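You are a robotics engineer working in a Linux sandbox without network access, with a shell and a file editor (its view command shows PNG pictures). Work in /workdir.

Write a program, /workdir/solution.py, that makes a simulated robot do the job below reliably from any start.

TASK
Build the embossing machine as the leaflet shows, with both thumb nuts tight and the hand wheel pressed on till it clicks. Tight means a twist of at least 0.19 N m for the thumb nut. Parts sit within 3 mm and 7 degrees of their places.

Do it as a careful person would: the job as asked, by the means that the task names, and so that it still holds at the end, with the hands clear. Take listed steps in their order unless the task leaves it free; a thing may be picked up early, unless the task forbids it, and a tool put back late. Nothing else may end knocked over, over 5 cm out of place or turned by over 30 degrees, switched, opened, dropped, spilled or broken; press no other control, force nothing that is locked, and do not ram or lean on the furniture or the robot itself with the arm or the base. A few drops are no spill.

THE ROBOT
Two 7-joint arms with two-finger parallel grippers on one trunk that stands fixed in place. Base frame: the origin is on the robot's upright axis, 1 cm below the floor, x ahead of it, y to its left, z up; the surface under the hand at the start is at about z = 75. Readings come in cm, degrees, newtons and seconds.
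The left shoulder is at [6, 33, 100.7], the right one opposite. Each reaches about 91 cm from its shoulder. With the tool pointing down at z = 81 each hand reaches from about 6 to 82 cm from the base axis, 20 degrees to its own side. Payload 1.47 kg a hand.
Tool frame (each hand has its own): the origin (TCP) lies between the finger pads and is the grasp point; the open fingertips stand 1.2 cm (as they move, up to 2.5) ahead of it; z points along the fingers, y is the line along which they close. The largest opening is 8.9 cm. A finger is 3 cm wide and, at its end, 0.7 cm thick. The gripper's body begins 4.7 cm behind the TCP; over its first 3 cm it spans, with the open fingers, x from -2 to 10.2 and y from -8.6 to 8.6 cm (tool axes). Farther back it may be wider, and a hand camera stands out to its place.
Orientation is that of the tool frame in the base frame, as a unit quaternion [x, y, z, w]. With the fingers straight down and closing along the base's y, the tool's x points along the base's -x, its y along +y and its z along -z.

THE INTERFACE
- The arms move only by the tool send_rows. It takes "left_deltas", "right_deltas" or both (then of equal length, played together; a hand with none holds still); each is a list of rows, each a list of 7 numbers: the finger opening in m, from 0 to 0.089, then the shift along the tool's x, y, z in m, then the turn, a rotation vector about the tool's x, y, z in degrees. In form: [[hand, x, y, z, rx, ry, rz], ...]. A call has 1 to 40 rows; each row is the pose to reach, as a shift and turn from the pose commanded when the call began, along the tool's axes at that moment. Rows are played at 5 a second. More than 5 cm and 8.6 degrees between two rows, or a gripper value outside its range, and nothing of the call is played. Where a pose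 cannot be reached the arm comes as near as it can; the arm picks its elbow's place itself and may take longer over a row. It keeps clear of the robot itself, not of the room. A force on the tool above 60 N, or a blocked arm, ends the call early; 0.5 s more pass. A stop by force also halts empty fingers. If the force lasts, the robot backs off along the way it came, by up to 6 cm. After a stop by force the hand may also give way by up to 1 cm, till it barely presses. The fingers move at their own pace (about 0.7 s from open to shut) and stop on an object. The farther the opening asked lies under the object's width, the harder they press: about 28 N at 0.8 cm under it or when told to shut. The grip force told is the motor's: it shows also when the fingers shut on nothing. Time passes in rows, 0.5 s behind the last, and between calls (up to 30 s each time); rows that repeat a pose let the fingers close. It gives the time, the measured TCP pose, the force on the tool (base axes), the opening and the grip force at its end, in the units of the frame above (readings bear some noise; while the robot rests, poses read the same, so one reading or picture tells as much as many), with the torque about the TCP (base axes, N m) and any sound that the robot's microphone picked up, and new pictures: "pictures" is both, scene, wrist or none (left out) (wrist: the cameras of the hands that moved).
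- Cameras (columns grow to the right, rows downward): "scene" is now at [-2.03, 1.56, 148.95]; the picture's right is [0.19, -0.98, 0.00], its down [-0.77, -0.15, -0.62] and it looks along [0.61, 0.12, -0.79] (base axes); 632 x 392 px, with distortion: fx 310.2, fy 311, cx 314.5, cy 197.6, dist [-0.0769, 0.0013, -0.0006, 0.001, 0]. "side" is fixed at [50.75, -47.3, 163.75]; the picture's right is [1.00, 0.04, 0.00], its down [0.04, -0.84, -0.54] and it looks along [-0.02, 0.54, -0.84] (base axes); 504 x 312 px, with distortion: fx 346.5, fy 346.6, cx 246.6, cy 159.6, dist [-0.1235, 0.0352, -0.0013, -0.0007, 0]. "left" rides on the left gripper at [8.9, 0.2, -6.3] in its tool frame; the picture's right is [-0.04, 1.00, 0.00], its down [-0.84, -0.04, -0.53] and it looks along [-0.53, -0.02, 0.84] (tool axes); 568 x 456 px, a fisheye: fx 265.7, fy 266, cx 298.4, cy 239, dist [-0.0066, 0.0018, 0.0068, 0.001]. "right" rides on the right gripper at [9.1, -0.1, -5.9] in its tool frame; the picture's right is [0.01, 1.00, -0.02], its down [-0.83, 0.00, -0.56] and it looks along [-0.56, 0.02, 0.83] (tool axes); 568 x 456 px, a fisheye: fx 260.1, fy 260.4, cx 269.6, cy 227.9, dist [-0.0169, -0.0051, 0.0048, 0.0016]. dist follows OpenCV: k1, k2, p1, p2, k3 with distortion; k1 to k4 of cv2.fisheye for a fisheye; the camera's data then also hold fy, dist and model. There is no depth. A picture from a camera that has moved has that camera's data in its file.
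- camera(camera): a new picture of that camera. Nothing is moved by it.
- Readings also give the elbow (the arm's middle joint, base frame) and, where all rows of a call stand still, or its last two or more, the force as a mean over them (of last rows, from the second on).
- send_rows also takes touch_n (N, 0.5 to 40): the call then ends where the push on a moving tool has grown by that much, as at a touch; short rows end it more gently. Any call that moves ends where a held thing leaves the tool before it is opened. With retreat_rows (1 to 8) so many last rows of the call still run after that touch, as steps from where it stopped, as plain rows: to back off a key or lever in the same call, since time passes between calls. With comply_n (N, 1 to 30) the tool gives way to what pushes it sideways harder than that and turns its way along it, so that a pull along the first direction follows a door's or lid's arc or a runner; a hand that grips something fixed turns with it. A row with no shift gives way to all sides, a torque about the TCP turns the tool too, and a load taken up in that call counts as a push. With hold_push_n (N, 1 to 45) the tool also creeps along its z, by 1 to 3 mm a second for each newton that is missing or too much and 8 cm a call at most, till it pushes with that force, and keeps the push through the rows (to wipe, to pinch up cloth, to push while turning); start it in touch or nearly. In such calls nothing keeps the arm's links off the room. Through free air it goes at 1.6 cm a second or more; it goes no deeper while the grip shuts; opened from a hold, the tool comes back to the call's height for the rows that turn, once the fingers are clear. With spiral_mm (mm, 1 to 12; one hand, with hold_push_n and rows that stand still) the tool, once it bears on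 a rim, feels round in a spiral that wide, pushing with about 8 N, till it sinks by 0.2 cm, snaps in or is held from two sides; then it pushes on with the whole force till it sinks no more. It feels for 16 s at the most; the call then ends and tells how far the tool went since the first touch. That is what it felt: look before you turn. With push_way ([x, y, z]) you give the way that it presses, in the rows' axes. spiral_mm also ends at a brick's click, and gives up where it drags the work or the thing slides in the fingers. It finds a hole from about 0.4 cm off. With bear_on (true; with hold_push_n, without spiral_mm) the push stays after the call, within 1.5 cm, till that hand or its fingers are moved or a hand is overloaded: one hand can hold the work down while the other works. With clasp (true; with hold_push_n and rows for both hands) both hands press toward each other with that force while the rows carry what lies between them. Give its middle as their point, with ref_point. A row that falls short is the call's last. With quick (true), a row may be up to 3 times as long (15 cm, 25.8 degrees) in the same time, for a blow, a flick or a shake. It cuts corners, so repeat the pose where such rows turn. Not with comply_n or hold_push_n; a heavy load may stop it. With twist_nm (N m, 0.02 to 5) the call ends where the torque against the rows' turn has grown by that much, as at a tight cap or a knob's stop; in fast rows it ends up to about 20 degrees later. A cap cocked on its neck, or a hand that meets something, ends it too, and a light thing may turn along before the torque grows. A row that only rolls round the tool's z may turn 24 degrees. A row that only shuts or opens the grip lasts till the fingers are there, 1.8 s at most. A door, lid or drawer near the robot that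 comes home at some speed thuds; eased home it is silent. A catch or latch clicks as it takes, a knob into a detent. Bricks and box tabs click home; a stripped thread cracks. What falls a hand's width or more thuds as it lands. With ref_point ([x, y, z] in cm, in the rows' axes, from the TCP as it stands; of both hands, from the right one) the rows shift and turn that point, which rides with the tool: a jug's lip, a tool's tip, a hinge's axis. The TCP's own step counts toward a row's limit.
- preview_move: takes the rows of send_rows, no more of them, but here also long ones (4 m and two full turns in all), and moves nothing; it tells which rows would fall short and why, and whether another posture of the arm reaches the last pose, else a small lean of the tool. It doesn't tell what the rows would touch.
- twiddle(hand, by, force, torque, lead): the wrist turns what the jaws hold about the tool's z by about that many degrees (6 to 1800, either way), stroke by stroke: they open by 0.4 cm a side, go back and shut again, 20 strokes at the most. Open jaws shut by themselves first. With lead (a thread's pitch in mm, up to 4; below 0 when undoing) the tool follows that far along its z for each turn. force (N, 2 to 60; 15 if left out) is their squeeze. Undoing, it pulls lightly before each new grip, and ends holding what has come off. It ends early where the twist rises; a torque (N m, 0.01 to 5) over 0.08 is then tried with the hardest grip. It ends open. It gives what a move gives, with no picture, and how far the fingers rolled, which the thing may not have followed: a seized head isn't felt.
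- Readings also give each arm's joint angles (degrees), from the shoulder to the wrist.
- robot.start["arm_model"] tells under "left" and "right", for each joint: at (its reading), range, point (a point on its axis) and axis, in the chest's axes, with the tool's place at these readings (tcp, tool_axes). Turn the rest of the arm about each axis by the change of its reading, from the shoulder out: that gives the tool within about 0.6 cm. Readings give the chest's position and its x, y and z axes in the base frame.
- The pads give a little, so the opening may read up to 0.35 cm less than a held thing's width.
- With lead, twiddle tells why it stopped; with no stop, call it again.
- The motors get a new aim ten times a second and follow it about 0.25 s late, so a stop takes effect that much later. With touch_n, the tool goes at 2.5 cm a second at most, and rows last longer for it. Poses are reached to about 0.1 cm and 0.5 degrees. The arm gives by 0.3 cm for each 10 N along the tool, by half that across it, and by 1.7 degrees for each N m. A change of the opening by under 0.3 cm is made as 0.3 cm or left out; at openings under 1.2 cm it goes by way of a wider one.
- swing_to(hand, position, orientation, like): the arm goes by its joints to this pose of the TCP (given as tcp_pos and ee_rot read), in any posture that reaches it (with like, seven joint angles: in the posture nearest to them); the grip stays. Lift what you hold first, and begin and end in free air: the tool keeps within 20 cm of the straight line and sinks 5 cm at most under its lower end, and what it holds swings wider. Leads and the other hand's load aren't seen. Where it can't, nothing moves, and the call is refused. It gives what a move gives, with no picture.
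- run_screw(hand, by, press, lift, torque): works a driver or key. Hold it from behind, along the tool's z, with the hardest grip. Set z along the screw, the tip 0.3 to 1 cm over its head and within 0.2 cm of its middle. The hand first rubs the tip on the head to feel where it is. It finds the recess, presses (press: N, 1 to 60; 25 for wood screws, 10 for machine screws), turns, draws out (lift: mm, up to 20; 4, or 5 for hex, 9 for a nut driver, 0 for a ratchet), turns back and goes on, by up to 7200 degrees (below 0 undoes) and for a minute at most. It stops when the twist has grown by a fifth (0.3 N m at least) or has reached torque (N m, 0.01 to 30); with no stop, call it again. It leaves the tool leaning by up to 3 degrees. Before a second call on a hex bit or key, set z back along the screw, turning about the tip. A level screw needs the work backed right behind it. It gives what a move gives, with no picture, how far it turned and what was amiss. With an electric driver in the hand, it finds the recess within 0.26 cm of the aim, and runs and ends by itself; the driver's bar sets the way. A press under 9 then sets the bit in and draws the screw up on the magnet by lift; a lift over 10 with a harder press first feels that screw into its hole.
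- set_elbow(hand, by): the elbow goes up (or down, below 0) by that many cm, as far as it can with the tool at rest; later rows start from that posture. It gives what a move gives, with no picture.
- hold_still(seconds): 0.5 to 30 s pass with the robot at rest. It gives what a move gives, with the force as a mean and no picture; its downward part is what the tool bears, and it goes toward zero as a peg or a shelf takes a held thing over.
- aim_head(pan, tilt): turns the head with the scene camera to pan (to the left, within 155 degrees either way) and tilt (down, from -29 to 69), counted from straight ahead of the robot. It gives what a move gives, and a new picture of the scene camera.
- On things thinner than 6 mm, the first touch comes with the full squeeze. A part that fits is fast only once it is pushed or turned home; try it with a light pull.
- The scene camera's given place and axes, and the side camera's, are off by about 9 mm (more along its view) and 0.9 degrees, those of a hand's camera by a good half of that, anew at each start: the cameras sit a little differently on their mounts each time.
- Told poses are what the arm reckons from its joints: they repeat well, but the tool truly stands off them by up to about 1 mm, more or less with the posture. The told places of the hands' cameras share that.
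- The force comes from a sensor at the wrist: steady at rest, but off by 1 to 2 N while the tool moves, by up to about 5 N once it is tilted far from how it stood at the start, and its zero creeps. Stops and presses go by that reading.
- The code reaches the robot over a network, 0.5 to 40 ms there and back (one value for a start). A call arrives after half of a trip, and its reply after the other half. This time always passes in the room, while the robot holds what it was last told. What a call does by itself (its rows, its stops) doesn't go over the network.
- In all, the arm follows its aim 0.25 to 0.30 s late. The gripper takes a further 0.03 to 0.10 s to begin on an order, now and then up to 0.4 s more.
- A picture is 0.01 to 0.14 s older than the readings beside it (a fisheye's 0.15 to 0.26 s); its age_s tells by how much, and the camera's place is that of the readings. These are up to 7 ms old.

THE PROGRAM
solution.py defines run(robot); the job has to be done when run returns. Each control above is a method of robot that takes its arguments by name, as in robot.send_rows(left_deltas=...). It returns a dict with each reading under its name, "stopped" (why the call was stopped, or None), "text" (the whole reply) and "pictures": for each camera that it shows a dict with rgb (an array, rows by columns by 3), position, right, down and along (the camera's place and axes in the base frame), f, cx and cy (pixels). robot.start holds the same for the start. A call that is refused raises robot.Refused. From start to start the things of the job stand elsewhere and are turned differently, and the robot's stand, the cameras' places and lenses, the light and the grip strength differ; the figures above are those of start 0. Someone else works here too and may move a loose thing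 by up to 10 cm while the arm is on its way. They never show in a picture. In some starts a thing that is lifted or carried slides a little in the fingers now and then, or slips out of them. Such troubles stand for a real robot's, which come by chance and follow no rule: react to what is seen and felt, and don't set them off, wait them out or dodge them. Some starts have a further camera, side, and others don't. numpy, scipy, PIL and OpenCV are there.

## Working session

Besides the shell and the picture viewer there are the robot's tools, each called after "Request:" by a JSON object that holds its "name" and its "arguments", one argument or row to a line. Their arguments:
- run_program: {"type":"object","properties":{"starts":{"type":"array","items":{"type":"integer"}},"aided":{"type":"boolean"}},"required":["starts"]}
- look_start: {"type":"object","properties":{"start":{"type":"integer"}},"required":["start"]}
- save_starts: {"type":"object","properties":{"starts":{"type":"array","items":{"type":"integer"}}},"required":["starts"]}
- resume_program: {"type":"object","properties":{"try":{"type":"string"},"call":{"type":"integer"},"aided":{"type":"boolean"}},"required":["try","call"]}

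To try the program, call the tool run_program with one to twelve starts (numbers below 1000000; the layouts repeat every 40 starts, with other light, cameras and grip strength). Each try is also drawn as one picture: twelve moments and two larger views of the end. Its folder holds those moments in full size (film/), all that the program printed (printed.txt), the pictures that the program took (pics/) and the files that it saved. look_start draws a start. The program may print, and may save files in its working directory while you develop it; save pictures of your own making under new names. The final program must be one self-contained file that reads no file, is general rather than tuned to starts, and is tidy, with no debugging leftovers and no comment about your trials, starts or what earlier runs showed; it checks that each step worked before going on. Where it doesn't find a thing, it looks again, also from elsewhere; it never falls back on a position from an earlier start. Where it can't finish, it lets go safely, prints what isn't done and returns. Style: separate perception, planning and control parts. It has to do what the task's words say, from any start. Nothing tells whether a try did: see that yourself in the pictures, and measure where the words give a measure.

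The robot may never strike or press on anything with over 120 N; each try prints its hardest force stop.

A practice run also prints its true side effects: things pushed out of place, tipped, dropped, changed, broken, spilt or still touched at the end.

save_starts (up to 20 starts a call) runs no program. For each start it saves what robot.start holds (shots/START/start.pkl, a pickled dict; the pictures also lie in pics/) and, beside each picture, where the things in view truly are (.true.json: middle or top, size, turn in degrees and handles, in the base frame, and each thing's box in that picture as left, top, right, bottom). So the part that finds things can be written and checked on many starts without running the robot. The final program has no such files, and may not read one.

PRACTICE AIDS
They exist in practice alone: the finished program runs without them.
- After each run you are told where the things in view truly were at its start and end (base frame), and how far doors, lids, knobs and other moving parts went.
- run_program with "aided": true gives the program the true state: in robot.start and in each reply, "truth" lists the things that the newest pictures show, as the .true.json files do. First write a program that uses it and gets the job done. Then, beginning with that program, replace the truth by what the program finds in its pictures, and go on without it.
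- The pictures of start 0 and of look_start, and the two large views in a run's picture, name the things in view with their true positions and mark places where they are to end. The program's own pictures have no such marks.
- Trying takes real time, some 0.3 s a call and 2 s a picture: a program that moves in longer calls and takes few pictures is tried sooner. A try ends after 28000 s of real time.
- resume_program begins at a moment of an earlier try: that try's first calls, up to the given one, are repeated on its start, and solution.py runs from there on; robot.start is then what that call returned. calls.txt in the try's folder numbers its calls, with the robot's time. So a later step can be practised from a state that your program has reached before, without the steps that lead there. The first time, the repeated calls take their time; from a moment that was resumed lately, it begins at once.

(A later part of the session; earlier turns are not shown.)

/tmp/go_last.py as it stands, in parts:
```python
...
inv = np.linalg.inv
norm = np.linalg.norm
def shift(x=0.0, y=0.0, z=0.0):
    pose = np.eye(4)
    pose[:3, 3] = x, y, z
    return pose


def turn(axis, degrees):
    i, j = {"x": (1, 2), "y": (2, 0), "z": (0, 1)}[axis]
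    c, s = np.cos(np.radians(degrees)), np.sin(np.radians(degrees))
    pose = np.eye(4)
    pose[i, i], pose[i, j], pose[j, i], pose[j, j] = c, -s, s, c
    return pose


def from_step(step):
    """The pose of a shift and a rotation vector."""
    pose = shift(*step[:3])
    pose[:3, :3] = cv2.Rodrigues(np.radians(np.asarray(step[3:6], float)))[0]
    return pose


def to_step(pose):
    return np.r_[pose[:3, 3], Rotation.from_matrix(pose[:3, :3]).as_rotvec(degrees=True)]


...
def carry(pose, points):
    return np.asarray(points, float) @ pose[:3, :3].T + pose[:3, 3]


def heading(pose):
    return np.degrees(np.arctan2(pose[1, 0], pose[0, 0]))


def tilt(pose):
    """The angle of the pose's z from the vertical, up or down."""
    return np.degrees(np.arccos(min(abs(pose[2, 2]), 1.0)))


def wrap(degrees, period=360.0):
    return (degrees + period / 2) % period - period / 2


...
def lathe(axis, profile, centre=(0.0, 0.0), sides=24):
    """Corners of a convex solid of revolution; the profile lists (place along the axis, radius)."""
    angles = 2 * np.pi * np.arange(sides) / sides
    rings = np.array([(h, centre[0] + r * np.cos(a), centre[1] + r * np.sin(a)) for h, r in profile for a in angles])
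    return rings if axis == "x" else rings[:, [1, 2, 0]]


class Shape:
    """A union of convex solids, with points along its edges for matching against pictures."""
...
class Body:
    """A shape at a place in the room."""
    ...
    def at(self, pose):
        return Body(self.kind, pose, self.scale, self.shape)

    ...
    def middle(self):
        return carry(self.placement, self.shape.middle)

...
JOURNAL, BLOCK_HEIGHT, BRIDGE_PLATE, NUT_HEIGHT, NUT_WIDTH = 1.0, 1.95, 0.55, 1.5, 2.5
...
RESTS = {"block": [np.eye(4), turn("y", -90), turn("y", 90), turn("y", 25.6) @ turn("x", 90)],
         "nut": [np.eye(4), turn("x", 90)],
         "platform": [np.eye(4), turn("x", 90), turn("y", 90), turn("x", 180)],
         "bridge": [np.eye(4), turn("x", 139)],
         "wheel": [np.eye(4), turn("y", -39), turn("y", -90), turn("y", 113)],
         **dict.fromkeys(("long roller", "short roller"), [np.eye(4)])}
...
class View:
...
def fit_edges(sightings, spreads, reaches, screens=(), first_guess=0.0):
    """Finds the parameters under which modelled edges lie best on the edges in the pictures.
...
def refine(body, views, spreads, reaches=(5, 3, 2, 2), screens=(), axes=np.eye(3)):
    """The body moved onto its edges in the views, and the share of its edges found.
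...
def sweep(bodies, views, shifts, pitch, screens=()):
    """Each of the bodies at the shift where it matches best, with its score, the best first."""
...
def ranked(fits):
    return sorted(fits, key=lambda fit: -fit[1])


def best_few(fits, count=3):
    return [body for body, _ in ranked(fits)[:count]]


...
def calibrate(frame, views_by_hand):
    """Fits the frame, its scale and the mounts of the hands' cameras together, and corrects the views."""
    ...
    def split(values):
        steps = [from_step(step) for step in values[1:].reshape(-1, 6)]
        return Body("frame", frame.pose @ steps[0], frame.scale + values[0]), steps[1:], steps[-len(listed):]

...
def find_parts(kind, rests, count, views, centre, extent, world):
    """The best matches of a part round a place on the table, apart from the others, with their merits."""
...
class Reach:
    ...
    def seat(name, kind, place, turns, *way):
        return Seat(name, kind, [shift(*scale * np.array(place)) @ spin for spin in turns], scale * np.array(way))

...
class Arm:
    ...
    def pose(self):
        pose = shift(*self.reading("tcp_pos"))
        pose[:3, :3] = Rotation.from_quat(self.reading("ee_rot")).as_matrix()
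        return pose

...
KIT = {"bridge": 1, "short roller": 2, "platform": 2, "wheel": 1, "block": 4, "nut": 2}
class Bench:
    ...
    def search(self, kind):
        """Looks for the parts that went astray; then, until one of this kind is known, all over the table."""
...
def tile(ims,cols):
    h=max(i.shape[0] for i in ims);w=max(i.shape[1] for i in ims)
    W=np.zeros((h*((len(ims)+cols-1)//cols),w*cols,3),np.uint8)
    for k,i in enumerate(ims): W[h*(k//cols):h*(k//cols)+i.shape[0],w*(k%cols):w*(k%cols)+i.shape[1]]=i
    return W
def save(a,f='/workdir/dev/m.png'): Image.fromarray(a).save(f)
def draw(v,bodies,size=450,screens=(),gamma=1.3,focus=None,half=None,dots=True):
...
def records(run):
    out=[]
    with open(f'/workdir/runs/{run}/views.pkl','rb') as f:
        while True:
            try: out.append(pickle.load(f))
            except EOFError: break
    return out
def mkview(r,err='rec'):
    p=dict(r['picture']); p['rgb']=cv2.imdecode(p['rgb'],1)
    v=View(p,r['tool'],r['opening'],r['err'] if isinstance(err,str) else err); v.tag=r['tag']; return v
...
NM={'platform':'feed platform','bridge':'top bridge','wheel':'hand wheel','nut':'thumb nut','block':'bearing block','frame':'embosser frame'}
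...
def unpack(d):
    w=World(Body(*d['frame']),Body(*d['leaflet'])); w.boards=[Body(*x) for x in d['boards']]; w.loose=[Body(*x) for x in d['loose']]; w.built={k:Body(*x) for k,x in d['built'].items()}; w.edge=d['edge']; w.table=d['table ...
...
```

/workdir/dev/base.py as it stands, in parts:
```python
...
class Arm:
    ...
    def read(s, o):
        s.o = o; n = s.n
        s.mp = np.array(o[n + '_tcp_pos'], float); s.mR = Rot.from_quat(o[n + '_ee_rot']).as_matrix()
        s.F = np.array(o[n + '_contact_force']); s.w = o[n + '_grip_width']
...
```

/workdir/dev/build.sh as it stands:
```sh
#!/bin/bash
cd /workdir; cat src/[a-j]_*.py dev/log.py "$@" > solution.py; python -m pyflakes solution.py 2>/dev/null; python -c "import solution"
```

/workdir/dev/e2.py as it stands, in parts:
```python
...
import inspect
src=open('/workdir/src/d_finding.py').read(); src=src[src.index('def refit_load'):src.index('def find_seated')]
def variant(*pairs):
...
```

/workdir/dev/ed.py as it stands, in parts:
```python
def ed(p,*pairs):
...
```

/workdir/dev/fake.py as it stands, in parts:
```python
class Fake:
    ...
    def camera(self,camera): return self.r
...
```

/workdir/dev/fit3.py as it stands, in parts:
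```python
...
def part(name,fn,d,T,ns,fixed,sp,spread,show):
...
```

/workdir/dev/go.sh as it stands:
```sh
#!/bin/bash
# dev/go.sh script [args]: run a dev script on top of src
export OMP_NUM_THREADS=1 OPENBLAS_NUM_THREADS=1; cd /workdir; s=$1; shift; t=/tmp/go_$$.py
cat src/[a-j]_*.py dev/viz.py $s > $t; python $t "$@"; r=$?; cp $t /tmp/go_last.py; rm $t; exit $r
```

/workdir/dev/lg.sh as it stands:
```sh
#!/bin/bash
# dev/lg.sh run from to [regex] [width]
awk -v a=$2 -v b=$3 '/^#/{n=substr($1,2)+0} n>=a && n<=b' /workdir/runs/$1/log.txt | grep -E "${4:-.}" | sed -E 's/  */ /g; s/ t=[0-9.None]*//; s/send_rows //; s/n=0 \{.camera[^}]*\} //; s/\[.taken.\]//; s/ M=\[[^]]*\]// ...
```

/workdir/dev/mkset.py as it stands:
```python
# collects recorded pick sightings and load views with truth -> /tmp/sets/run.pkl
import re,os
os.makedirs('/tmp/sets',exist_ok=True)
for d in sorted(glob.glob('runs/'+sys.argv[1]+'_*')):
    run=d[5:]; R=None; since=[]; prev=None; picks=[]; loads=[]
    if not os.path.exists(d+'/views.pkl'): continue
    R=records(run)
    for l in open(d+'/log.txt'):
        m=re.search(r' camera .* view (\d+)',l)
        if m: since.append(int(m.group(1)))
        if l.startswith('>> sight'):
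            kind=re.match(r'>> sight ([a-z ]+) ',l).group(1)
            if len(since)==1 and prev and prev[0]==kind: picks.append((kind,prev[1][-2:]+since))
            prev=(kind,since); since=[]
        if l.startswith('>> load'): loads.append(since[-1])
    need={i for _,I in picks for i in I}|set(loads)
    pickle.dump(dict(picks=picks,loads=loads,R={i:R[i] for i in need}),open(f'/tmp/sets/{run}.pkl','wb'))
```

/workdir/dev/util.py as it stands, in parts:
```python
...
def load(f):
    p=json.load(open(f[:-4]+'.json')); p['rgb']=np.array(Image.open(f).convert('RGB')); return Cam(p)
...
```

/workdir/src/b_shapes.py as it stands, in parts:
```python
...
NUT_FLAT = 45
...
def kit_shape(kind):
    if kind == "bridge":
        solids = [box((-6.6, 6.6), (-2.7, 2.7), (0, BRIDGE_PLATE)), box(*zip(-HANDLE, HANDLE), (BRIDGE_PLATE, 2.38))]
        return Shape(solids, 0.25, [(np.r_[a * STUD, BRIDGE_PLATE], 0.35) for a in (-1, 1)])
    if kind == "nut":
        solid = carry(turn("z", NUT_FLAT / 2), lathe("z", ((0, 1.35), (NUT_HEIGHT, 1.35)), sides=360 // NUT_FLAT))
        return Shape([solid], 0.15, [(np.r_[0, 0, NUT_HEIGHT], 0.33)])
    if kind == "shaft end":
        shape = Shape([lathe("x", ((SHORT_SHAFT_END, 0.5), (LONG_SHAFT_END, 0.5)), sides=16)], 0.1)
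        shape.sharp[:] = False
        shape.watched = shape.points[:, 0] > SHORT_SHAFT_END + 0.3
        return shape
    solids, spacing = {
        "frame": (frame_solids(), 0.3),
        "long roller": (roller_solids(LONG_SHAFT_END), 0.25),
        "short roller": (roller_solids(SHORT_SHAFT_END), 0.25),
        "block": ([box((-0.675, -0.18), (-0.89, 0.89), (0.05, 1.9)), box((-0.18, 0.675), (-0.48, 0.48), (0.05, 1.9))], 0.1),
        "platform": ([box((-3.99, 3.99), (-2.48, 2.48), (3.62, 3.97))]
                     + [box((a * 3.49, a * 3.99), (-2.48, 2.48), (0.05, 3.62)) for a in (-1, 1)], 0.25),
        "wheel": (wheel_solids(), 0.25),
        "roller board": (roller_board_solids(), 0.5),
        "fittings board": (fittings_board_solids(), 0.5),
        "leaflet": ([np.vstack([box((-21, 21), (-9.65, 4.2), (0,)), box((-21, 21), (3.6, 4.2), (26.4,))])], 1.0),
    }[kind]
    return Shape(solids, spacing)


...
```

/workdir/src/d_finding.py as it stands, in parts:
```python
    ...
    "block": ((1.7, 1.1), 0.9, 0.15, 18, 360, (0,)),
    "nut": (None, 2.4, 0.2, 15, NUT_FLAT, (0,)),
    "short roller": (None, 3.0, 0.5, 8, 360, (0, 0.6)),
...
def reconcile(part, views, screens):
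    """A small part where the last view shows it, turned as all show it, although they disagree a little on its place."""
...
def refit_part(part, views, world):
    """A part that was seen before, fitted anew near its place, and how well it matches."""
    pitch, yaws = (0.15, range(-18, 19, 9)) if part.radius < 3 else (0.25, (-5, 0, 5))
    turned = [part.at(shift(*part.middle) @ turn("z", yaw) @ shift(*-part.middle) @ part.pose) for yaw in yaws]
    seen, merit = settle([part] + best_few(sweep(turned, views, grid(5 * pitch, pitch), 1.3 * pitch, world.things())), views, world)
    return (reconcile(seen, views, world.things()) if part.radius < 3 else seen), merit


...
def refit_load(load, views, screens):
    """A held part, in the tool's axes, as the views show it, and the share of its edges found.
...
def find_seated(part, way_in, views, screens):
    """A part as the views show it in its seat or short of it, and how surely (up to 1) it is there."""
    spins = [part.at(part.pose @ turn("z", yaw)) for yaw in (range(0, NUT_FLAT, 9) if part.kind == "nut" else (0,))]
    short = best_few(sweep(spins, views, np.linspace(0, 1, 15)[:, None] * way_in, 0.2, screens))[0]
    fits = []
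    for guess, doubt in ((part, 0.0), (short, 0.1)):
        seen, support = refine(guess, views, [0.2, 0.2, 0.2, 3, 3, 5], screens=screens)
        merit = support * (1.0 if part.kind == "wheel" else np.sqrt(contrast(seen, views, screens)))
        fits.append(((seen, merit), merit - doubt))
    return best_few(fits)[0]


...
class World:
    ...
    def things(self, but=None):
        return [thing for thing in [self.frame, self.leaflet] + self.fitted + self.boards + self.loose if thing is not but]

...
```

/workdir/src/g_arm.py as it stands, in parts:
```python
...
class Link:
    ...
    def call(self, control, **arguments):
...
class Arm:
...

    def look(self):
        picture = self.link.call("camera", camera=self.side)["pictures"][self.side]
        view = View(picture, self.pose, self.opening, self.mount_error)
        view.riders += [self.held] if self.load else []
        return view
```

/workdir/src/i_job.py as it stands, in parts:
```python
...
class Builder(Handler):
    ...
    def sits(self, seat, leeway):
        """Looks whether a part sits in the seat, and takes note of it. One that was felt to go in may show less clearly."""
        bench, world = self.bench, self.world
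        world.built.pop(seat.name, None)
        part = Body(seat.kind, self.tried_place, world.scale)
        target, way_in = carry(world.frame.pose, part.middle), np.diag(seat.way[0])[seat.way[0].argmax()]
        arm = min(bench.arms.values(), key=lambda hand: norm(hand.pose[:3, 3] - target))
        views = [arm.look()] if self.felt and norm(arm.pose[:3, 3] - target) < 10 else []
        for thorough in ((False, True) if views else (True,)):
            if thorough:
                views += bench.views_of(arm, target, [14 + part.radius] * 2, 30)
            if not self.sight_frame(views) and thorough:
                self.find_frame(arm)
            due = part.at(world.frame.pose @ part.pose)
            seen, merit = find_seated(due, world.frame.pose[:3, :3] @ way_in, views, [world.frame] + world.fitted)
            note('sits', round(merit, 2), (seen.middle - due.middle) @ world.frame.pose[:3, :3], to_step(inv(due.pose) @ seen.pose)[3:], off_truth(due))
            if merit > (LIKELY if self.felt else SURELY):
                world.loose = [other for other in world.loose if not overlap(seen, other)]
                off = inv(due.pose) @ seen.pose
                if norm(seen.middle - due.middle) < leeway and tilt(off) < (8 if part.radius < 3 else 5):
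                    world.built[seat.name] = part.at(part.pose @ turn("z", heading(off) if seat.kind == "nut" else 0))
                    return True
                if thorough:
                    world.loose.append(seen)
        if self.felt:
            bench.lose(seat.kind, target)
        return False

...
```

```bash
cd /workdir && dev/build.sh; dev/lg.sh 033_start59 232 275 . 210
```

```text
#232 right n=14 {'touch_n': 4.0} p=[50.26, -30.26, 77.31] F=[0.38, -0.01, 0.59] w=4.03/0.1 q=[6, 15, -3, 134, 2, 31, 86] 
#233 right n=5 {'touch_n': 4.0} p=[50.24, -30.26, 76.95] F=[0.12, 0.19, 0.52] w=4.03/0.1 q=[6, 16, -3, 134, 2, 30, 86] 
#234 right n=2 p=[50.2, -30.24, 76.99] F=[0.34, 0.2, 0.24] w=2.59/28.3 q=[6, 16, -3, 134, 2, 30, 86] 
#235 right n=6 {'touch_n': 12.0} p=[50.21, -30.23, 79.49] F=[0.1, 0.0, 0.4] w=2.59/28.6 q=[7, 12, -3, 134, 1, 34, 86] 
#236 right n=24 p=[56.37, 0.55, 91.99] F=[0.24, 0.2, 0.26] w=2.59/28.3 q=[23, 29, 14, 86, -8, 66, 45] 
#237 camera right view 67 
>> load 0.18 [0. 0. 0. 0. 0. 0.] e [-0.28 -0.26 0.15] yaw -23.2 tilt 0
>> frame 0.78 [-0.06 -0.02 0.01 0. 0. -0.03] e [0.01 0.03 0.03] yaw 0.5 tilt 0
#238 right n=5 p=[56.22, 0.48, 89.57] F=[0.36, 0.18, 0.47] w=2.59/27.9 q=[23, 30, 14, 88, -8, 62, 45] 
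#239 camera right view 68 
>> load 0.49 [-0.69 0.7 -0.16 3.49 3.49 -0. ] e [0.38 0.34 0.33] yaw -22.7 tilt 1
>> frame 0.77 [-0.04 -0.02 0.01 0. 0. 0.06] e [0.05 0.05 0.02] yaw 0.4 tilt 0
#240 right n=3 p=[56.89, 0.46, 89.84] F=[0.41, 0.28, 0.58] w=2.59/28.4 q=[24, 28, 13, 93, -11, 56, 47] 
#241 camera right view 69 
>> load 0.45 [ 0. 0. 0. -0. -0. 0.] e [0.35 0.36 0.34] yaw -22.6 tilt 5
>> frame 0.81 [ 0.01 0.04 0. 0. 0. -0.01] e [0.04 0.02 0.02] yaw 0.4 tilt 0
#242 right n=3 p=[56.92, 0.47, 89.84] F=[0.05, 0.17, 0.35] w=2.59/28.0 q=[24, 28, 13, 92, -11, 58, 47] 
>> ===== thumb nut at the gear end hover call 242 cpu 60
#243 right n=3 p=[56.98, 0.44, 89.83] F=[0.51, 0.29, 0.4] w=2.59/28.2 q=[24, 28, 13, 92, -11, 57, 47] 
#244 right n=16 {'touch_n': 6.0} p=[56.96, 0.44, 88.74] F=[0.3, 0.1, 1.0] w=2.59/28.3 q=[24, 28, 12, 93, -11, 55, 47] ["stopped in row 10 (right hand) touch
>> lower (0, 0) [0.04 0.03 1. ]
#245 right n=2 p=[56.97, 0.45, 88.74] F=[0.22, 0.26, 0.67] w=3.33/0.0 q=[24, 29, 12, 93, -11, 56, 47] 
#246 right n=7 p=[56.64, 0.49, 92.18] F=[0.4, -0.1, 0.6] w=3.33/0.1 q=[24, 26, 13, 91, -10, 60, 46] 
#247 camera right view 70 
>> frame 0.8 [ 0.01 0.04 0.01 0. 0. -0.02] e [ 0.03 -0.02 0.01] yaw 0.5 tilt 0
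>> sits 0.08 [ 0.15 -0.03 -0.05] [-0.09 -0.21 -1.18] e [1.24 1.62 0.64] yaw 40.5 tilt 90
#248 right n=5 p=[55.75, 0.81, 92.86] F=[0.08, 0.19, 0.39] w=8.9/0.1 q=[26, 28, 11, 87, -6, 66, 64] 
#249 camera right view 71 
#250 right n=17 p=[56.47, 0.97, 92.77] F=[0.22, 0.06, 0.6] w=8.9/0.1 q=[37, 29, -4, 85, 2, 67, 149] 
#251 camera right view 72 
>> frame 0.79 [ 0.02 -0.03 -0.01 0. 0. 0.13] e [0.01 0.02 0.02] yaw 0.3 tilt 0
>> sits 0.04 [ 0.03 -0.01 -0.06] [-0.2 -0.33 -3.23] e [1.22 1.66 0.65] yaw 40.3 tilt 90
>> TROUBLE the part is not seen in its seat
>> ===== thumb nut at the gear end call 251 cpu 61
#252 camera right view 73 
>> frame 0.79 [ 0.01 -0.01 -0. 0. 0. -0.08] e [-0. 0.02 0.02] yaw 0.4 tilt 0
>> sits 0.0 [-0.04 0.02 0.02] [-0.59 0.43 -0.07] e [1.21 1.66 0.65] yaw 40.4 tilt 90
#253 right n=3 p=[56.46, 0.97, 92.9] F=[-0.1, 0.63, 0.55] w=8.9/0.0 q=[37, 29, -4, 84, 2, 67, 149] 
#254 camera right view 74 
#255 right n=17 p=[55.76, 0.8, 92.82] F=[0.28, 0.12, 0.47] w=8.9/0.1 q=[27, 28, 10, 86, -5, 67, 64] 
#256 camera right view 75 
>> frame 0.81 [-0. 0.01 -0.01 0. 0. 0.02] e [0. 0.01 0.03] yaw 0.4 tilt 0
>> sits 0.0 [-0.04 0.04 -0.02] [-0.32 1.11 -0.43] e [1.21 1.65 0.66] yaw 40.4 tilt 90
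#257 right n=29 p=[32.01, -42.07, 111.98] F=[-0.05, 0.1, 0.37] w=8.9/0.1 q=[-2, -39, -10, 124, -7, 94, 72] 
#258 left n=24 p=[44.33, 12.13, 90.41] F=[0.11, 0.46, -0.32] w=8.83/0.1 q=[17, -15, 15, 156, 26, 9, -55] 
#259 swing_to left n=0 p=[44.31, 12.04, 90.4] F=[0.1, 0.1, 0.0] w=8.83/0.0 q=[-23, -23, 57, 152, 61, 20, -80] 
#260 camera left view 76 
#261 left n=15 p=[55.3, 2.62, 88.26] F=[0.66, 0.3, -0.53] w=8.83/0.1 q=[-1, 31, 39, 97, -22, 60, -17] 
#262 swing_to left n=0 p=[55.23, 2.46, 88.35] F=[0.2, 0.4, -0.6] w=8.83/0.0 q=[31, 25, 1, 97, 0, 57, -31] 
#263 camera left view 77 
#264 left n=18 p=[54.29, -0.43, 88.23] F=[0.14, 0.27, -0.48] w=8.83/0.0 q=[44, 27, -12, 95, 6, 58, 58] 
#265 camera left view 78 
>> found nut [(0.4, 90, [58.3, 0.5, 85.9])]
#266 left n=31 p=[31.85, 42.02, 111.98] F=[-0.07, 0.35, -0.51] w=8.83/0.1 q=[16, -43, -21, 125, -14, 96, 76] 
#267 swing_to left n=0 p=[32.03, 42.03, 112.0] F=[0.5, 0.2, -0.3] w=8.83/0.0 q=[-20, -38, 0, 125, 0, 93, 58] 
#268 right n=20 p=[49.92, -31.09, 84.08] F=[0.32, 0.06, 0.44] w=8.9/0.1 q=[6, 5, -4, 133, 1, 42, 64] 
#269 camera right view 79 
#270 right n=24 p=[51.47, -35.08, 82.41] F=[0.48, 0.17, 0.48] w=8.9/0.1 q=[-5, 10, 2, 131, 0, 39, -61] 
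#271 camera right view 80 
>> sight nut 0.57 0.48 [-0.38 0.09 0.01 0. 0. 15.97] e [-0.04 -0.03 -0.01] yaw -2.7 tilt 0
#272 right n=11 p=[51.35, -34.86, 80.58] F=[0.19, 0.37, 0.22] w=4.0/0.1 q=[-7, 12, 5, 132, -2, 36, -95] 
#273 camera right view 81 
>> sight nut 0.55 0.59 [ 0.01 -0.03 0.03 0. 0. 19.57] e [-0.07 -0.05 -0.03] yaw -22.3 tilt 0
#274 right n=14 {'touch_n': 4.0} p=[51.39, -34.89, 77.37] F=[0.29, 0.17, 0.64] w=4.0/0.1 q=[-9, 17, 6, 132, -4, 32, -112] 
#275 right n=5 {'touch_n': 4.0} p=[51.41, -34.77, 77.0] F=[0.31, 0.2, 0.59] w=4.0/0.0 q=[-9, 17, 7, 132, -4, 31, -113] 
```

```bash
cd /workdir && dev/lg.sh 033_start59 223 232 ">>|camera" 210; cat > /tmp/a.py <<'E'
R=records('033_start59'); ims=[]
for i,j in ((64,66),(65,66),(66,67),(67,67),(68,69),(71,71)):
    v=mkview(R[i]); st=R[j]['state']; l=st['arms']['right']['load']
    if i>=67 and l: b=Body(*l); b=b.at(v.tool@b.pose)
    elif i<67: b=min([p for p in unpack(R[66]['state']).loose if p.kind=='nut'],key=lambda p:norm(p.middle-[50.2,-30.2,75]))
    else: b=Body('nut',shift(57,.4,85))
    ims.append(draw(v,[b],420,focus=b.middle,half=75 if i>66 else 50,dots=i!=71))
save(tile(ims,3))
E
dev/go.sh /tmp/a.py
```

```text
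#223 camera left view 63 
>> frame 0.53 [0.06 0. 0. 0. 0. 0.01] e [-0.05 0.01 0.04] yaw 0.5 tilt 0
>> sits 0.75 [-0.01 0.02 0.08] [-1.11 -0.01 -0.09] e [-0.05 0.01 0.18] yaw 0.5 tilt 0
>> ===== thumb nut at the gear end call 223 cpu 57
#227 camera right view 64 
#229 camera right view 65 
>> sight nut 0.61 0.61 [ 0.02 -0.05 0. 0. 0. -15.12] e [-0.04 0.02 0. ] yaw -36.8 tilt 0
#231 camera right view 66 
>> sight nut 0.6 0.67 [ 0.03 0.02 -0.03 0. 0. -22.4 ] e [-0.05 -0.01 0.03] yaw -14.4 tilt 0
```

View /workdir/dev/m.png

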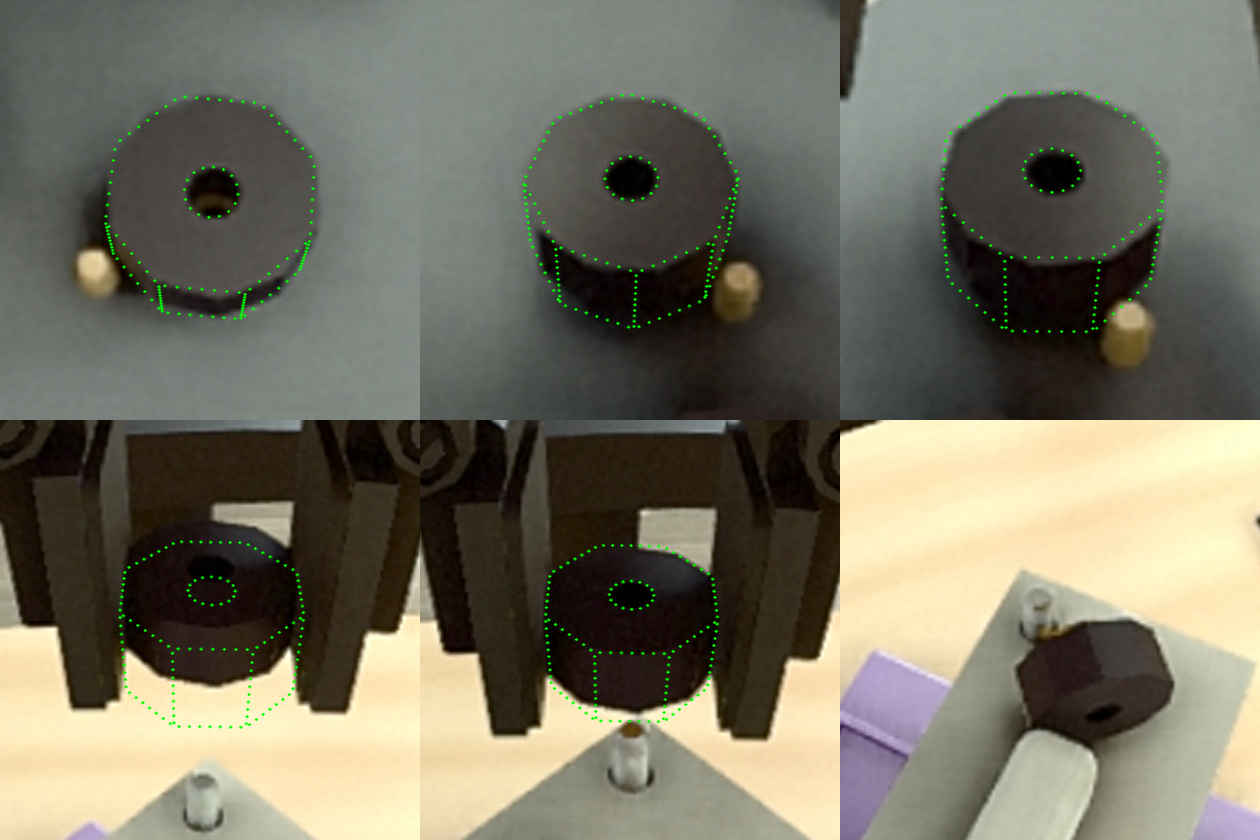

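```bash
cd /workdir && (dev/go.sh dev/mkset.py '03[23]' ; ls /tmp/sets | wc -l; cat > /tmp/a.py <<'E'
import re
rows=[]
for f in sorted(glob.glob('/tmp/sets/*.pkl')):
    D=pickle.load(open(f,'rb')); L=open(f'runs/{f[10:-4]}/log.txt').read().split('\n')
    for kind,I in D['picks']:
        if kind!='nut': continue
        r=D['R'][I[-1]]; s=r['state']['frame'][2]
        T=[t for t in r['truth'] or [] if t['name']==NM[kind] and norm(carry(r['tool'],(0,0,5))-t['centre'])<2 and t['tilt'] in(0,180)]
        k=[i for i,l in enumerate(L) if l.endswith(f"view {I[-1]} ['taken']")][0]
        m=[re.search(r'w=([\d.]+)/([\d.]+)',l) for l in L[k:k+8]]; m=[x for x in m if x and float(x.group(2))>10]
        if T and m:
            v=mkview(r); best={}
            for n in (8,10,12,16):
                sh=Shape([lathe("z", ((0, 1.33), (NUT_HEIGHT, 1.33)), sides=n)],.15,[(np.r_[0, 0, NUT_HEIGHT], 0.33)])
                fits=[refine(Body('nut',shift(*T[0]['centre'])@shift(z=-.75*s)@turn('z',T[0]['yaw']+y),s,sh),[v],[.3,.3,.3,0,0,3],(4,3,2,2)) for y in np.arange(4)*90/n]
                b,su=ranked(fits)[0]; best[n]=(round(su,2),round(wrap(heading(b.pose)-T[0]['yaw'],360/n)))
            rows.append(((T[0]['yaw']-heading(r['tool']))%90,float(m[0].group(1))/s,f[10:-4],best))
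for a,b,c,d in sorted(rows)[::2]: print(f'{a:.0f} {b:.2f} {c[:3]}:{c[9:]}',*[f'{x[0]}/{x[1]}' for x in d.values()])
E
dev/go.sh /tmp/a.py)
```

```text
52
2 2.70 032:31 0.49/-22 0.67/-18 0.64/-15 0.67/-6
4 2.70 033:58 0.51/-22 0.7/-11 0.72/7 0.72/6
5 2.70 033:78 0.49/0 0.6/10 0.61/0 0.63/-6
6 2.70 033:78 0.57/12 0.78/-18 0.77/-15 0.79/-6
7 2.67 032:31 0.46/0 0.63/-18 0.61/-15 0.6/-6
8 2.67 026:3 0.64/-12 0.82/18 0.77/-8 0.79/11
8 2.65 025:1 0.7/-10 0.79/10 0.77/-15 0.81/-5
12 2.61 024:14 0.59/22 0.76/18 0.76/15 0.77/5
14 2.59 033:59 0.63/1 0.81/18 0.82/0 0.86/6
15 2.59 033:59 0.63/1 0.84/18 0.86/-14 0.84/6
16 2.48 026:12 0.53/-11 0.73/-18 0.69/8 0.75/6
19 2.48 027:27 0.48/22 0.63/-18 0.62/15 0.64/0
20 2.56 027:7 0.44/-12 0.61/0 0.57/15 0.59/-11
20 2.51 024:26 0.57/1 0.75/-18 0.73/8 0.76/0
21 2.68 033:59 0.63/-11 0.81/-18 0.8/8 0.83/1
22 2.51 024:39 0.64/-11 0.75/-10 0.75/8 0.78/5
22 2.67 033:56 0.6/21 0.77/18 0.72/-15 0.76/0
22 2.62 033:59 0.63/11 0.84/18 0.83/7 0.84/-11
23 2.49 026:23 0.55/11 0.7/18 0.7/8 0.69/-6
24 2.56 033:45 0.61/11 0.78/17 0.78/0 0.79/-6
25 2.56 027:7 0.57/0 0.72/10 0.69/-7 0.73/0
29 2.58 026:12 0.52/0 0.68/18 0.68/-1 0.69/-6
29 2.49 027:2 0.6/22 0.79/18 0.81/8 0.79/-5
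31 2.61 027:30 0.46/-11 0.63/-17 0.6/8 0.64/-6
32 2.62 033:59 0.61/0 0.81/18 0.81/-7 0.81/-6
33 2.62 024:11 0.53/-11 0.71/11 0.71/0 0.71/-5
34 2.62 033:59 0.59/1 0.76/-18 0.72/0 0.76/11
34 2.65 032:33 0.64/-11 0.84/10 0.84/0 0.86/-11
40 2.66 027:0 0.67/-11 0.79/-18 0.77/15 0.79/0
41 2.60 026:17 0.59/-22 0.79/-18 0.79/0 0.81/0
42 2.49 033:59 0.57/12 0.71/18 0.72/-7 0.73/-6
45 2.68 027:22 0.72/-13 0.8/18 0.79/7 0.83/6
46 2.64 032:34 0.62/-22 0.78/10 0.77/7 0.81/0
47 2.69 033:48 0.55/-12 0.66/-18 0.64/8 0.64/-5
49 2.70 024:14 0.58/11 0.73/9 0.72/8 0.75/-11
50 2.66 032:32 0.58/-1 0.7/-18 0.7/7 0.73/11
54 2.71 027:2 0.48/-11 0.65/0 0.64/1 0.66/11
55 2.59 027:25 0.6/-1 0.74/-18 0.7/8 0.72/0
58 2.65 024:11 0.46/11 0.65/18 0.62/-8 0.65/5
58 2.65 025:26 0.63/11 0.74/18 0.76/-8 0.77/0
60 2.59 032:7 0.68/11 0.86/-18 0.87/-8 0.86/11
61 2.54 032:0 0.63/1 0.79/-17 0.75/0 0.73/0
62 2.55 033:56 0.6/-21 0.82/-17 0.79/-7 0.81/-6
63 2.47 032:35 0.46/11 0.67/18 0.66/0 0.7/-5
63 2.70 032:22 0.62/13 0.72/18 0.7/-1 0.74/0
65 2.59 033:59 0.65/11 0.81/18 0.79/-8 0.86/0
67 2.50 026:17 0.62/12 0.78/-18 0.77/-8 0.77/0
67 2.62 033:46 0.49/11 0.67/-18 0.66/-8 0.65/5
69 2.51 024:26 0.57/12 0.73/-9 0.73/-7 0.75/0
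75 2.51 024:26 0.62/-1 0.8/-18 0.77/7 0.8/11
76 2.68 033:59 0.67/-21 0.82/-18 0.8/-14 0.81/-11
76 2.59 033:59 0.68/-1 0.83/-11 0.82/8 0.86/-5
83 2.64 033:46 0.48/21 0.63/18 0.62/15 0.6/-11
84 2.70 024:38 0.61/1 0.77/18 0.73/7 0.75/-5
85 2.69 032:0 0.62/22 0.81/9 0.81/7 0.83/-6
87 2.69 033:48 0.67/22 0.76/18 0.76/-15 0.77/6
88 2.70 024:38 0.36/-11 0.44/0 0.45/8 0.46/6
88 2.68 026:21 0.48/-22 0.61/-18 0.58/-15 0.61/-11
```

```bash
cd /workdir && cat > /tmp/a.py <<'E'
D=pickle.load(open('/tmp/surv/033_start79.pkl','rb')); w=unpack(D['state']); R=records('034_start79'); E={s:D['state']['arms'][s]['mount_error'] for s in ('left','right')}
V=[[mkview(r,E['left']) for r in D['R'][1:4]],[mkview(R[i],E['right']) for i in (14,17,20)]]
f,s=calibrate(w.frame,V); print(s,f.scale,w.scale,to_step(inv(w.frame.pose)@f.pose),to_step(E['right']),to_step(V[1][0].mount_error))
w.frame=f; w.table=f.pose[2,3]; B=[mkview(R[i],V[1][0].mount_error) for i in (8,2,5)]
for v in B:
    near=[b for b in [w.frame]+w.loose if norm(b.middle-v.eye)<33]
    c=shift(*v.eye+v.pose[:3,2]*(w.table+2-v.eye[2])/v.pose[2,2])
    val,s=fit_edges(lambda x:[(v,b.at(c@from_step(x)@inv(c)@b.pose)) for b in near],[1,1,1,.1,.1,2],(6,4,3,2,2)); print(val.round(2),round(s,2))
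w.loose=[]
for k in ('platform','wheel','block','nut'):
    F=find_parts(k,RESTS[k][:1],KIT[k],B,w.boards[1].pose[:3,3],20,w); print(k,[(round(m,2),b.middle.round(1)) for b,m in F]); w.loose+=[b for b,m in F]
E
dev/go.sh /tmp/a.py
```

```text
0.7657511438965223 0.9838117780975084 0.9876322258353385 [0.03  0.017 0.092 0.    0.    0.035] [-0.282  0.373 -0.145 -0.154 -0.368  0.096] [-0.3    0.368 -0.105 -0.04  -0.074  0.169]
[ 0.02  0.14 -0.04 -0.01 -0.    0.08] 0.58
[ 0.03  0.14 -0.07 -0.    0.02 -0.08] 0.5
[-0.03  0.15  0.01 -0.03 -0.   -0.09] 0.47
platform [(np.float64(0.77), array([82. , -8.4, 77. ])), (np.float64(0.75), array([73.4, -0.5, 77. ]))]
wheel [(np.float64(0.61), array([66.6, -3.7, 78.3]))]
block [(np.float64(0.59), array([ 65.4, -13.3,  76. ])), (np.float64(0.5), array([ 67.1, -16.4,  76. ])), (np.float64(0.48), array([62.1, -3.8, 76. ])), (np.float64(0.43), array([67.6, -7.9, 76. ]))]
nut [(np.float64(0.49), array([ 72.4, -13.3,  75.8])), (np.float64(0.44), array([73.5, -9.3, 75.8]))]
```

```bash
cd /workdir && cat dev/e2.py; PYTHONPATH=dev python - <<'E'
from ed import ed
ed('g_arm.py','''    def look(self):
        picture''','''    def look(self):
        """A picture of the hand's camera. It is older than its readings, so the arm comes to rest first."""
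        self.link.call("hold_still", seconds=0.5)
        picture''')
ed('b_shapes.py','''        solid = carry(turn("z", NUT_FLAT / 2), lathe("z", ((0, 1.35), (NUT_HEIGHT, 1.35)), sides=360 // NUT_FLAT))
        return Shape([solid], 0.15, [(np.r_[0, 0, NUT_HEIGHT], 0.33)])''','''        return Shape([lathe("z", ((0, 1.33), (NUT_HEIGHT, 1.33)))], 0.15, [(np.r_[0, 0, NUT_HEIGHT], 0.33)])''')
ed('d_finding.py','"nut": (None, 2.4, 0.2, 15, NUT_FLAT, (0,)),','"nut": (None, 2.4, 0.2, 15, 15, (0,)),',
'''    return (reconcile(seen, views, world.things()) if part.radius < 3 else seen), merit
''','''    if part.radius < 3:
        seen = reconcile(seen, views, world.things())
    if part.kind == "nut":
        seen = seen.at(seen.pose @ turn("z", -heading(inv(part.pose) @ seen.pose)))
    return seen, merit
''',
'''"""A part that was seen before, fitted anew near its place, and how well it matches."""''','''"""A part that was seen before, fitted anew near its place, and how well it matches. A nut's turn does not show."""''',
'''    spins = [part.at(part.pose @ turn("z", yaw)) for yaw in (range(0, NUT_FLAT, 9) if part.kind == "nut" else (0,))]
    short = best_few(sweep(spins,''','''    short = best_few(sweep([part],''')
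ed('i_job.py','''                off = inv(due.pose) @ seen.pose
                if norm(seen.middle - due.middle) < leeway and tilt(off) < (8 if part.radius < 3 else 5):
                    world.built[seat.name] = part.at(part.pose @ turn("z", heading(off) if seat.kind == "nut" else 0))''','''                if norm(seen.middle - due.middle) < leeway and tilt(inv(due.pose) @ seen.pose) < (8 if part.radius < 3 else 5):
                    world.built[seat.name] = part''')
E
cat > dev/e3.py <<'E'
# loads whose true place differs from the known one: truth in tool axes vs the fit
for f in sorted(glob.glob('/tmp/sets/*.pkl')):
    D=pickle.load(open(f,'rb'))
    for i in D['loads']:
        r=D['R'][i]; l=r['state']['arms'][r['tag']]['load']
        if not l or l[0] not in sys.argv[1]: continue
        l=Body(*l); T=[t for t in r['truth'] or [] if t['name']==NM.get(l.kind,l.kind) and norm(carry(r['tool'],l.middle)-t['centre'])<2.5]
        if not T: continue
        c=carry(inv(r['tool']),T[0]['centre']); e=c-l.middle; dt=wrap(T[0]['tilt']-tilt(r['tool']@l.pose),90)
        if abs(e[0])<.25 and abs(e[2])<.33 and (abs(dt)<6 or T[0]['tilt']>80): continue
        w=unpack(r['state']); v=mkview(r); v.riders.append(l.at(v.tool@l.pose)); b,s=refit_load(l,[v],w.things())
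        print(f[10:13]+':'+f[19:-4],i,l.kind,'true',e.round(2),T[0]['tilt'],round(tilt(r['tool']@l.pose)),'fit',round(s,2),'err',(c-b.middle).round(2),round(tilt(r['tool']@b.pose)),flush=True)
E
dev/go.sh dev/e3.py "nut block platform bridge wheel long roller short roller"
```

```text
# load fits against truth
import inspect
src=open('/workdir/src/d_finding.py').read(); src=src[src.index('def refit_load'):src.index('def find_seated')]
def variant(*pairs):
    s=src
    for a,b in zip(pairs[::2],pairs[1::2]):
        assert a in s,a; s=s.replace(a,b)
    g=dict(globals()); exec(s,g); return g['refit_load']
exec(open('/tmp/variants.py').read())
rows={}
for f in sorted(glob.glob('/tmp/sets/*.pkl')):
    D=pickle.load(open(f,'rb'))
    for i in D['loads']:
        r=D['R'][i]; l=Body(*r['state']['arms'][r['tag']]['load'])
        if l.kind not in sys.argv[1].split(','): continue
        w=unpack(r['state']); v=mkview(r); v.riders.append(l.at(v.tool@l.pose))
        T=[t for t in r['truth'] or [] if t['name']==NM.get(l.kind,l.kind) and norm(v.riders[-1].middle-t['centre'])<2.5]
        if not T: continue
        t=T[0]; out=[]
        for F in [lambda l,*a:(l,0)]+VARIANTS:
            b,s=F(l,[v],w.things()); b=b.at(v.tool@b.pose); e=(np.array(t['centre'])-b.middle)
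            out.append(np.r_[norm(e[:2]),e[2],wrap(t['yaw']-heading(b.pose),45) if l.kind[-1] not in 'lr' and tilt(b.pose)<20 else 0,s])
        out=np.array(out); rows.setdefault(l.kind,[]).append(out)
        if (abs(out[1:,:3])>(.3,.3,4)).any(): print(f[10:-4],i,l.kind,t['tilt'],*[' '.join(f'{x:.2f}' for x in o)+' |' for o in out])
for k,o in rows.items():
    o=np.array(o); print(k,len(o),'rms',np.sqrt((o**2).mean(0)).round(3).tolist())
024:10 19 long roller true [ 0.05  0.07 -0.49] 89 0 fit 0.48 err [ 0.07  0.02 -0.08] 0
024:14 45 block true [ 0.03  0.   -0.19] 10 0 fit 0.61 err [ 0.03  0.   -0.19] 0
024:26 100 platform true [ 0.57  0.   -1.35] 62 0 fit 0.45 err [-0.01  0.01 -0.13] 60
024:26 101 platform true [ 0.61 -0.04 -1.31] 62 0 fit 0.36 err [-0.04 -0.04 -0.1 ] 61
024:26 102 platform true [ 0.55 -0.07 -1.26] 62 0 fit 0.36 err [-0.06 -0.05 -0.06] 61
024:26 105 platform true [ 0.53 -0.01 -1.27] 62 0 fit 0.46 err [-0.05  0.01 -0.03] 61
024:26 106 platform true [ 0.62 -0.01 -1.29] 62 0 fit 0.39 err [-0.03 -0.01 -0.07] 61
024:26 107 platform true [ 0.57 -0.02 -1.27] 62 0 fit 0.38 err [-0.04 -0.03 -0.04] 61
024:26 116 platform true [0.65 0.01 0.51] 88 0 fit 0.43 err [0.69 0.02 0.31] 4
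024:26 117 platform true [0.69 0.   0.33] 91 1 fit 0.51 err [ 0.65 -0.    0.29] 2
024:26 118 platform true [ 0.66 -0.04  0.32] 92 1 fit 0.46 err [ 0.7  -0.03  0.37] 1
024:38 66 nut true [-0.08 -0.01  0.2 ] 7 0 fit 0.38 err [-0.08 -0.01  0.2 ] 0
024:38 67 nut true [-0.04 -0.04  0.16] 7 0 fit 0.49 err [-0.04 -0.04  0.16] 0
024:38 90 platform true [ 0.02 -0.01  0.46] 0 0 fit 0.73 err [-0.11 -0.02  0.07] 1
025:14 44 block true [ 0.39 -0.   -0.78] 65 90 fit 0.53 err [ 0.39 -0.   -0.78] 90
025:26 49 short roller true [ 0.04 -0.01 -0.5 ] 90 15 fit 0.49 err [ 0.01 -0.01 -0.27] 15
025:26 76 bridge true [0.01 0.02 0.33] 5 0 fit 0.8 err [-0.04  0.    0.08] 3
025:26 86 nut true [-0.3   0.02 -0.1 ] 2 0 fit 0.61 err [-0.3   0.02 -0.1 ] 0
025:26 87 nut true [-0.26 -0.06 -0.18] 3 0 fit 0.3 err [-0.26 -0.06 -0.18] 0
026:23 166 platform true [ 0.01 -0.02  0.39] 0 0 fit 0.86 err [-0.03 -0.02 -0.04] 1
026:4 86 bridge true [-0.06 -0.04  0.52] 1 0 fit 0.71 err [-0.05 -0.04 -0.14] 1
026:4 113 platform true [-0.05 -0.06  0.38] 1 0 fit 0.81 err [-0.05 -0.06  0.02] 0
027:0 93 platform true [0.12 0.03 0.33] 1 0 fit 0.63 err [0.02 0.04 0.15] 3
027:0 108 wheel true [ 0.08 -0.01 -0.08] 50 39 fit 0.79 err [ 0.03  0.   -0.09] 39
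027:0 117 wheel true [ 0.05  0.03 -0.09] 51 39 fit 0.76 err [ 0.02  0.01 -0.06] 39
027:0 126 wheel true [ 0.08  0.06 -0.13] 51 39 fit 0.68 err [ 0.09  0.05 -0.13] 39
027:0 138 wheel true [ 0.05 -0.02 -0.15] 51 39 fit 0.69 err [ 0.06 -0.02 -0.08] 39
027:22 26 block true [-0.26  0.16 -0.2 ] 0 0 fit 0.76 err [-0.26  0.16 -0.2 ] 0
027:22 43 block true [-0.25  0.07 -0.67] 2 0 fit 0.71 err [ 0.09  0.07 -0.34] 8
027:22 44 block true [ 0.07  0.14 -0.28] 7 0 fit 0.73 err [ 0.07  0.14 -0.28] 0
027:24 107 platform true [0.01 0.01 0.35] 0 0 fit 0.75 err [-0.09  0.01 -0.04] 1
027:24 108 platform true [0.01 0.04 0.44] 1 0 fit 0.76 err [-0.05  0.06 -0.07] 0
027:24 109 platform true [0.07 0.05 0.66] 4 0 fit 0.65 err [-0.03  0.05  0.  ] 4
027:24 110 platform true [0.07 0.06 0.65] 4 0 fit 0.67 err [-0.03  0.06  0.02] 5
027:24 111 platform true [0.1  0.01 0.62] 4 0 fit 0.65 err [-0.03  0.01 -0.03] 5
027:25 89 platform true [0.08 0.01 0.41] 0 0 fit 0.67 err [ 0.01 -0.01 -0.11] 0
032:33 60 bridge true [-0.06  0.06  0.46] 0 0 fit 0.65 err [-0.04  0.06 -0.05] 0
032:37 32 block true [ 0.07 -0.01 -0.34] 1 0 fit 0.48 err [ 0.07 -0.01 -0.34] 0
032:7 60 bridge true [-0.05 -0.01  0.38] 0 0 fit 0.73 err [-0.04 -0.02 -0.02] 0
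032:7 93 platform true [-0.   -0.02  0.34] 2 0 fit 0.77 err [-0.05 -0.01 -0.05] 2
033:45 90 platform true [-0.07  0.03 -0.36] 1 0 fit 0.74 err [ 0.    0.04 -0.14] 0
033:48 89 platform true [ 0.   -0.04  0.42] 1 0 fit 0.73 err [-0.04 -0.04  0.  ] 2
033:59 67 nut true [-0.38 -0.01 -0.15] 0 0 fit 0.57 err [ 1.21 -0.01 -0.78] 8
033:59 68 nut true [-0.41  0.02 -0.17] 1 0 fit 0.54 err [ 1.2   0.02 -0.79] 8
033:59 69 nut true [ 0.53 -0.01 -0.3 ] 5 0 fit 0.5 err [ 0.53 -0.01 -0.3 ] 0
```

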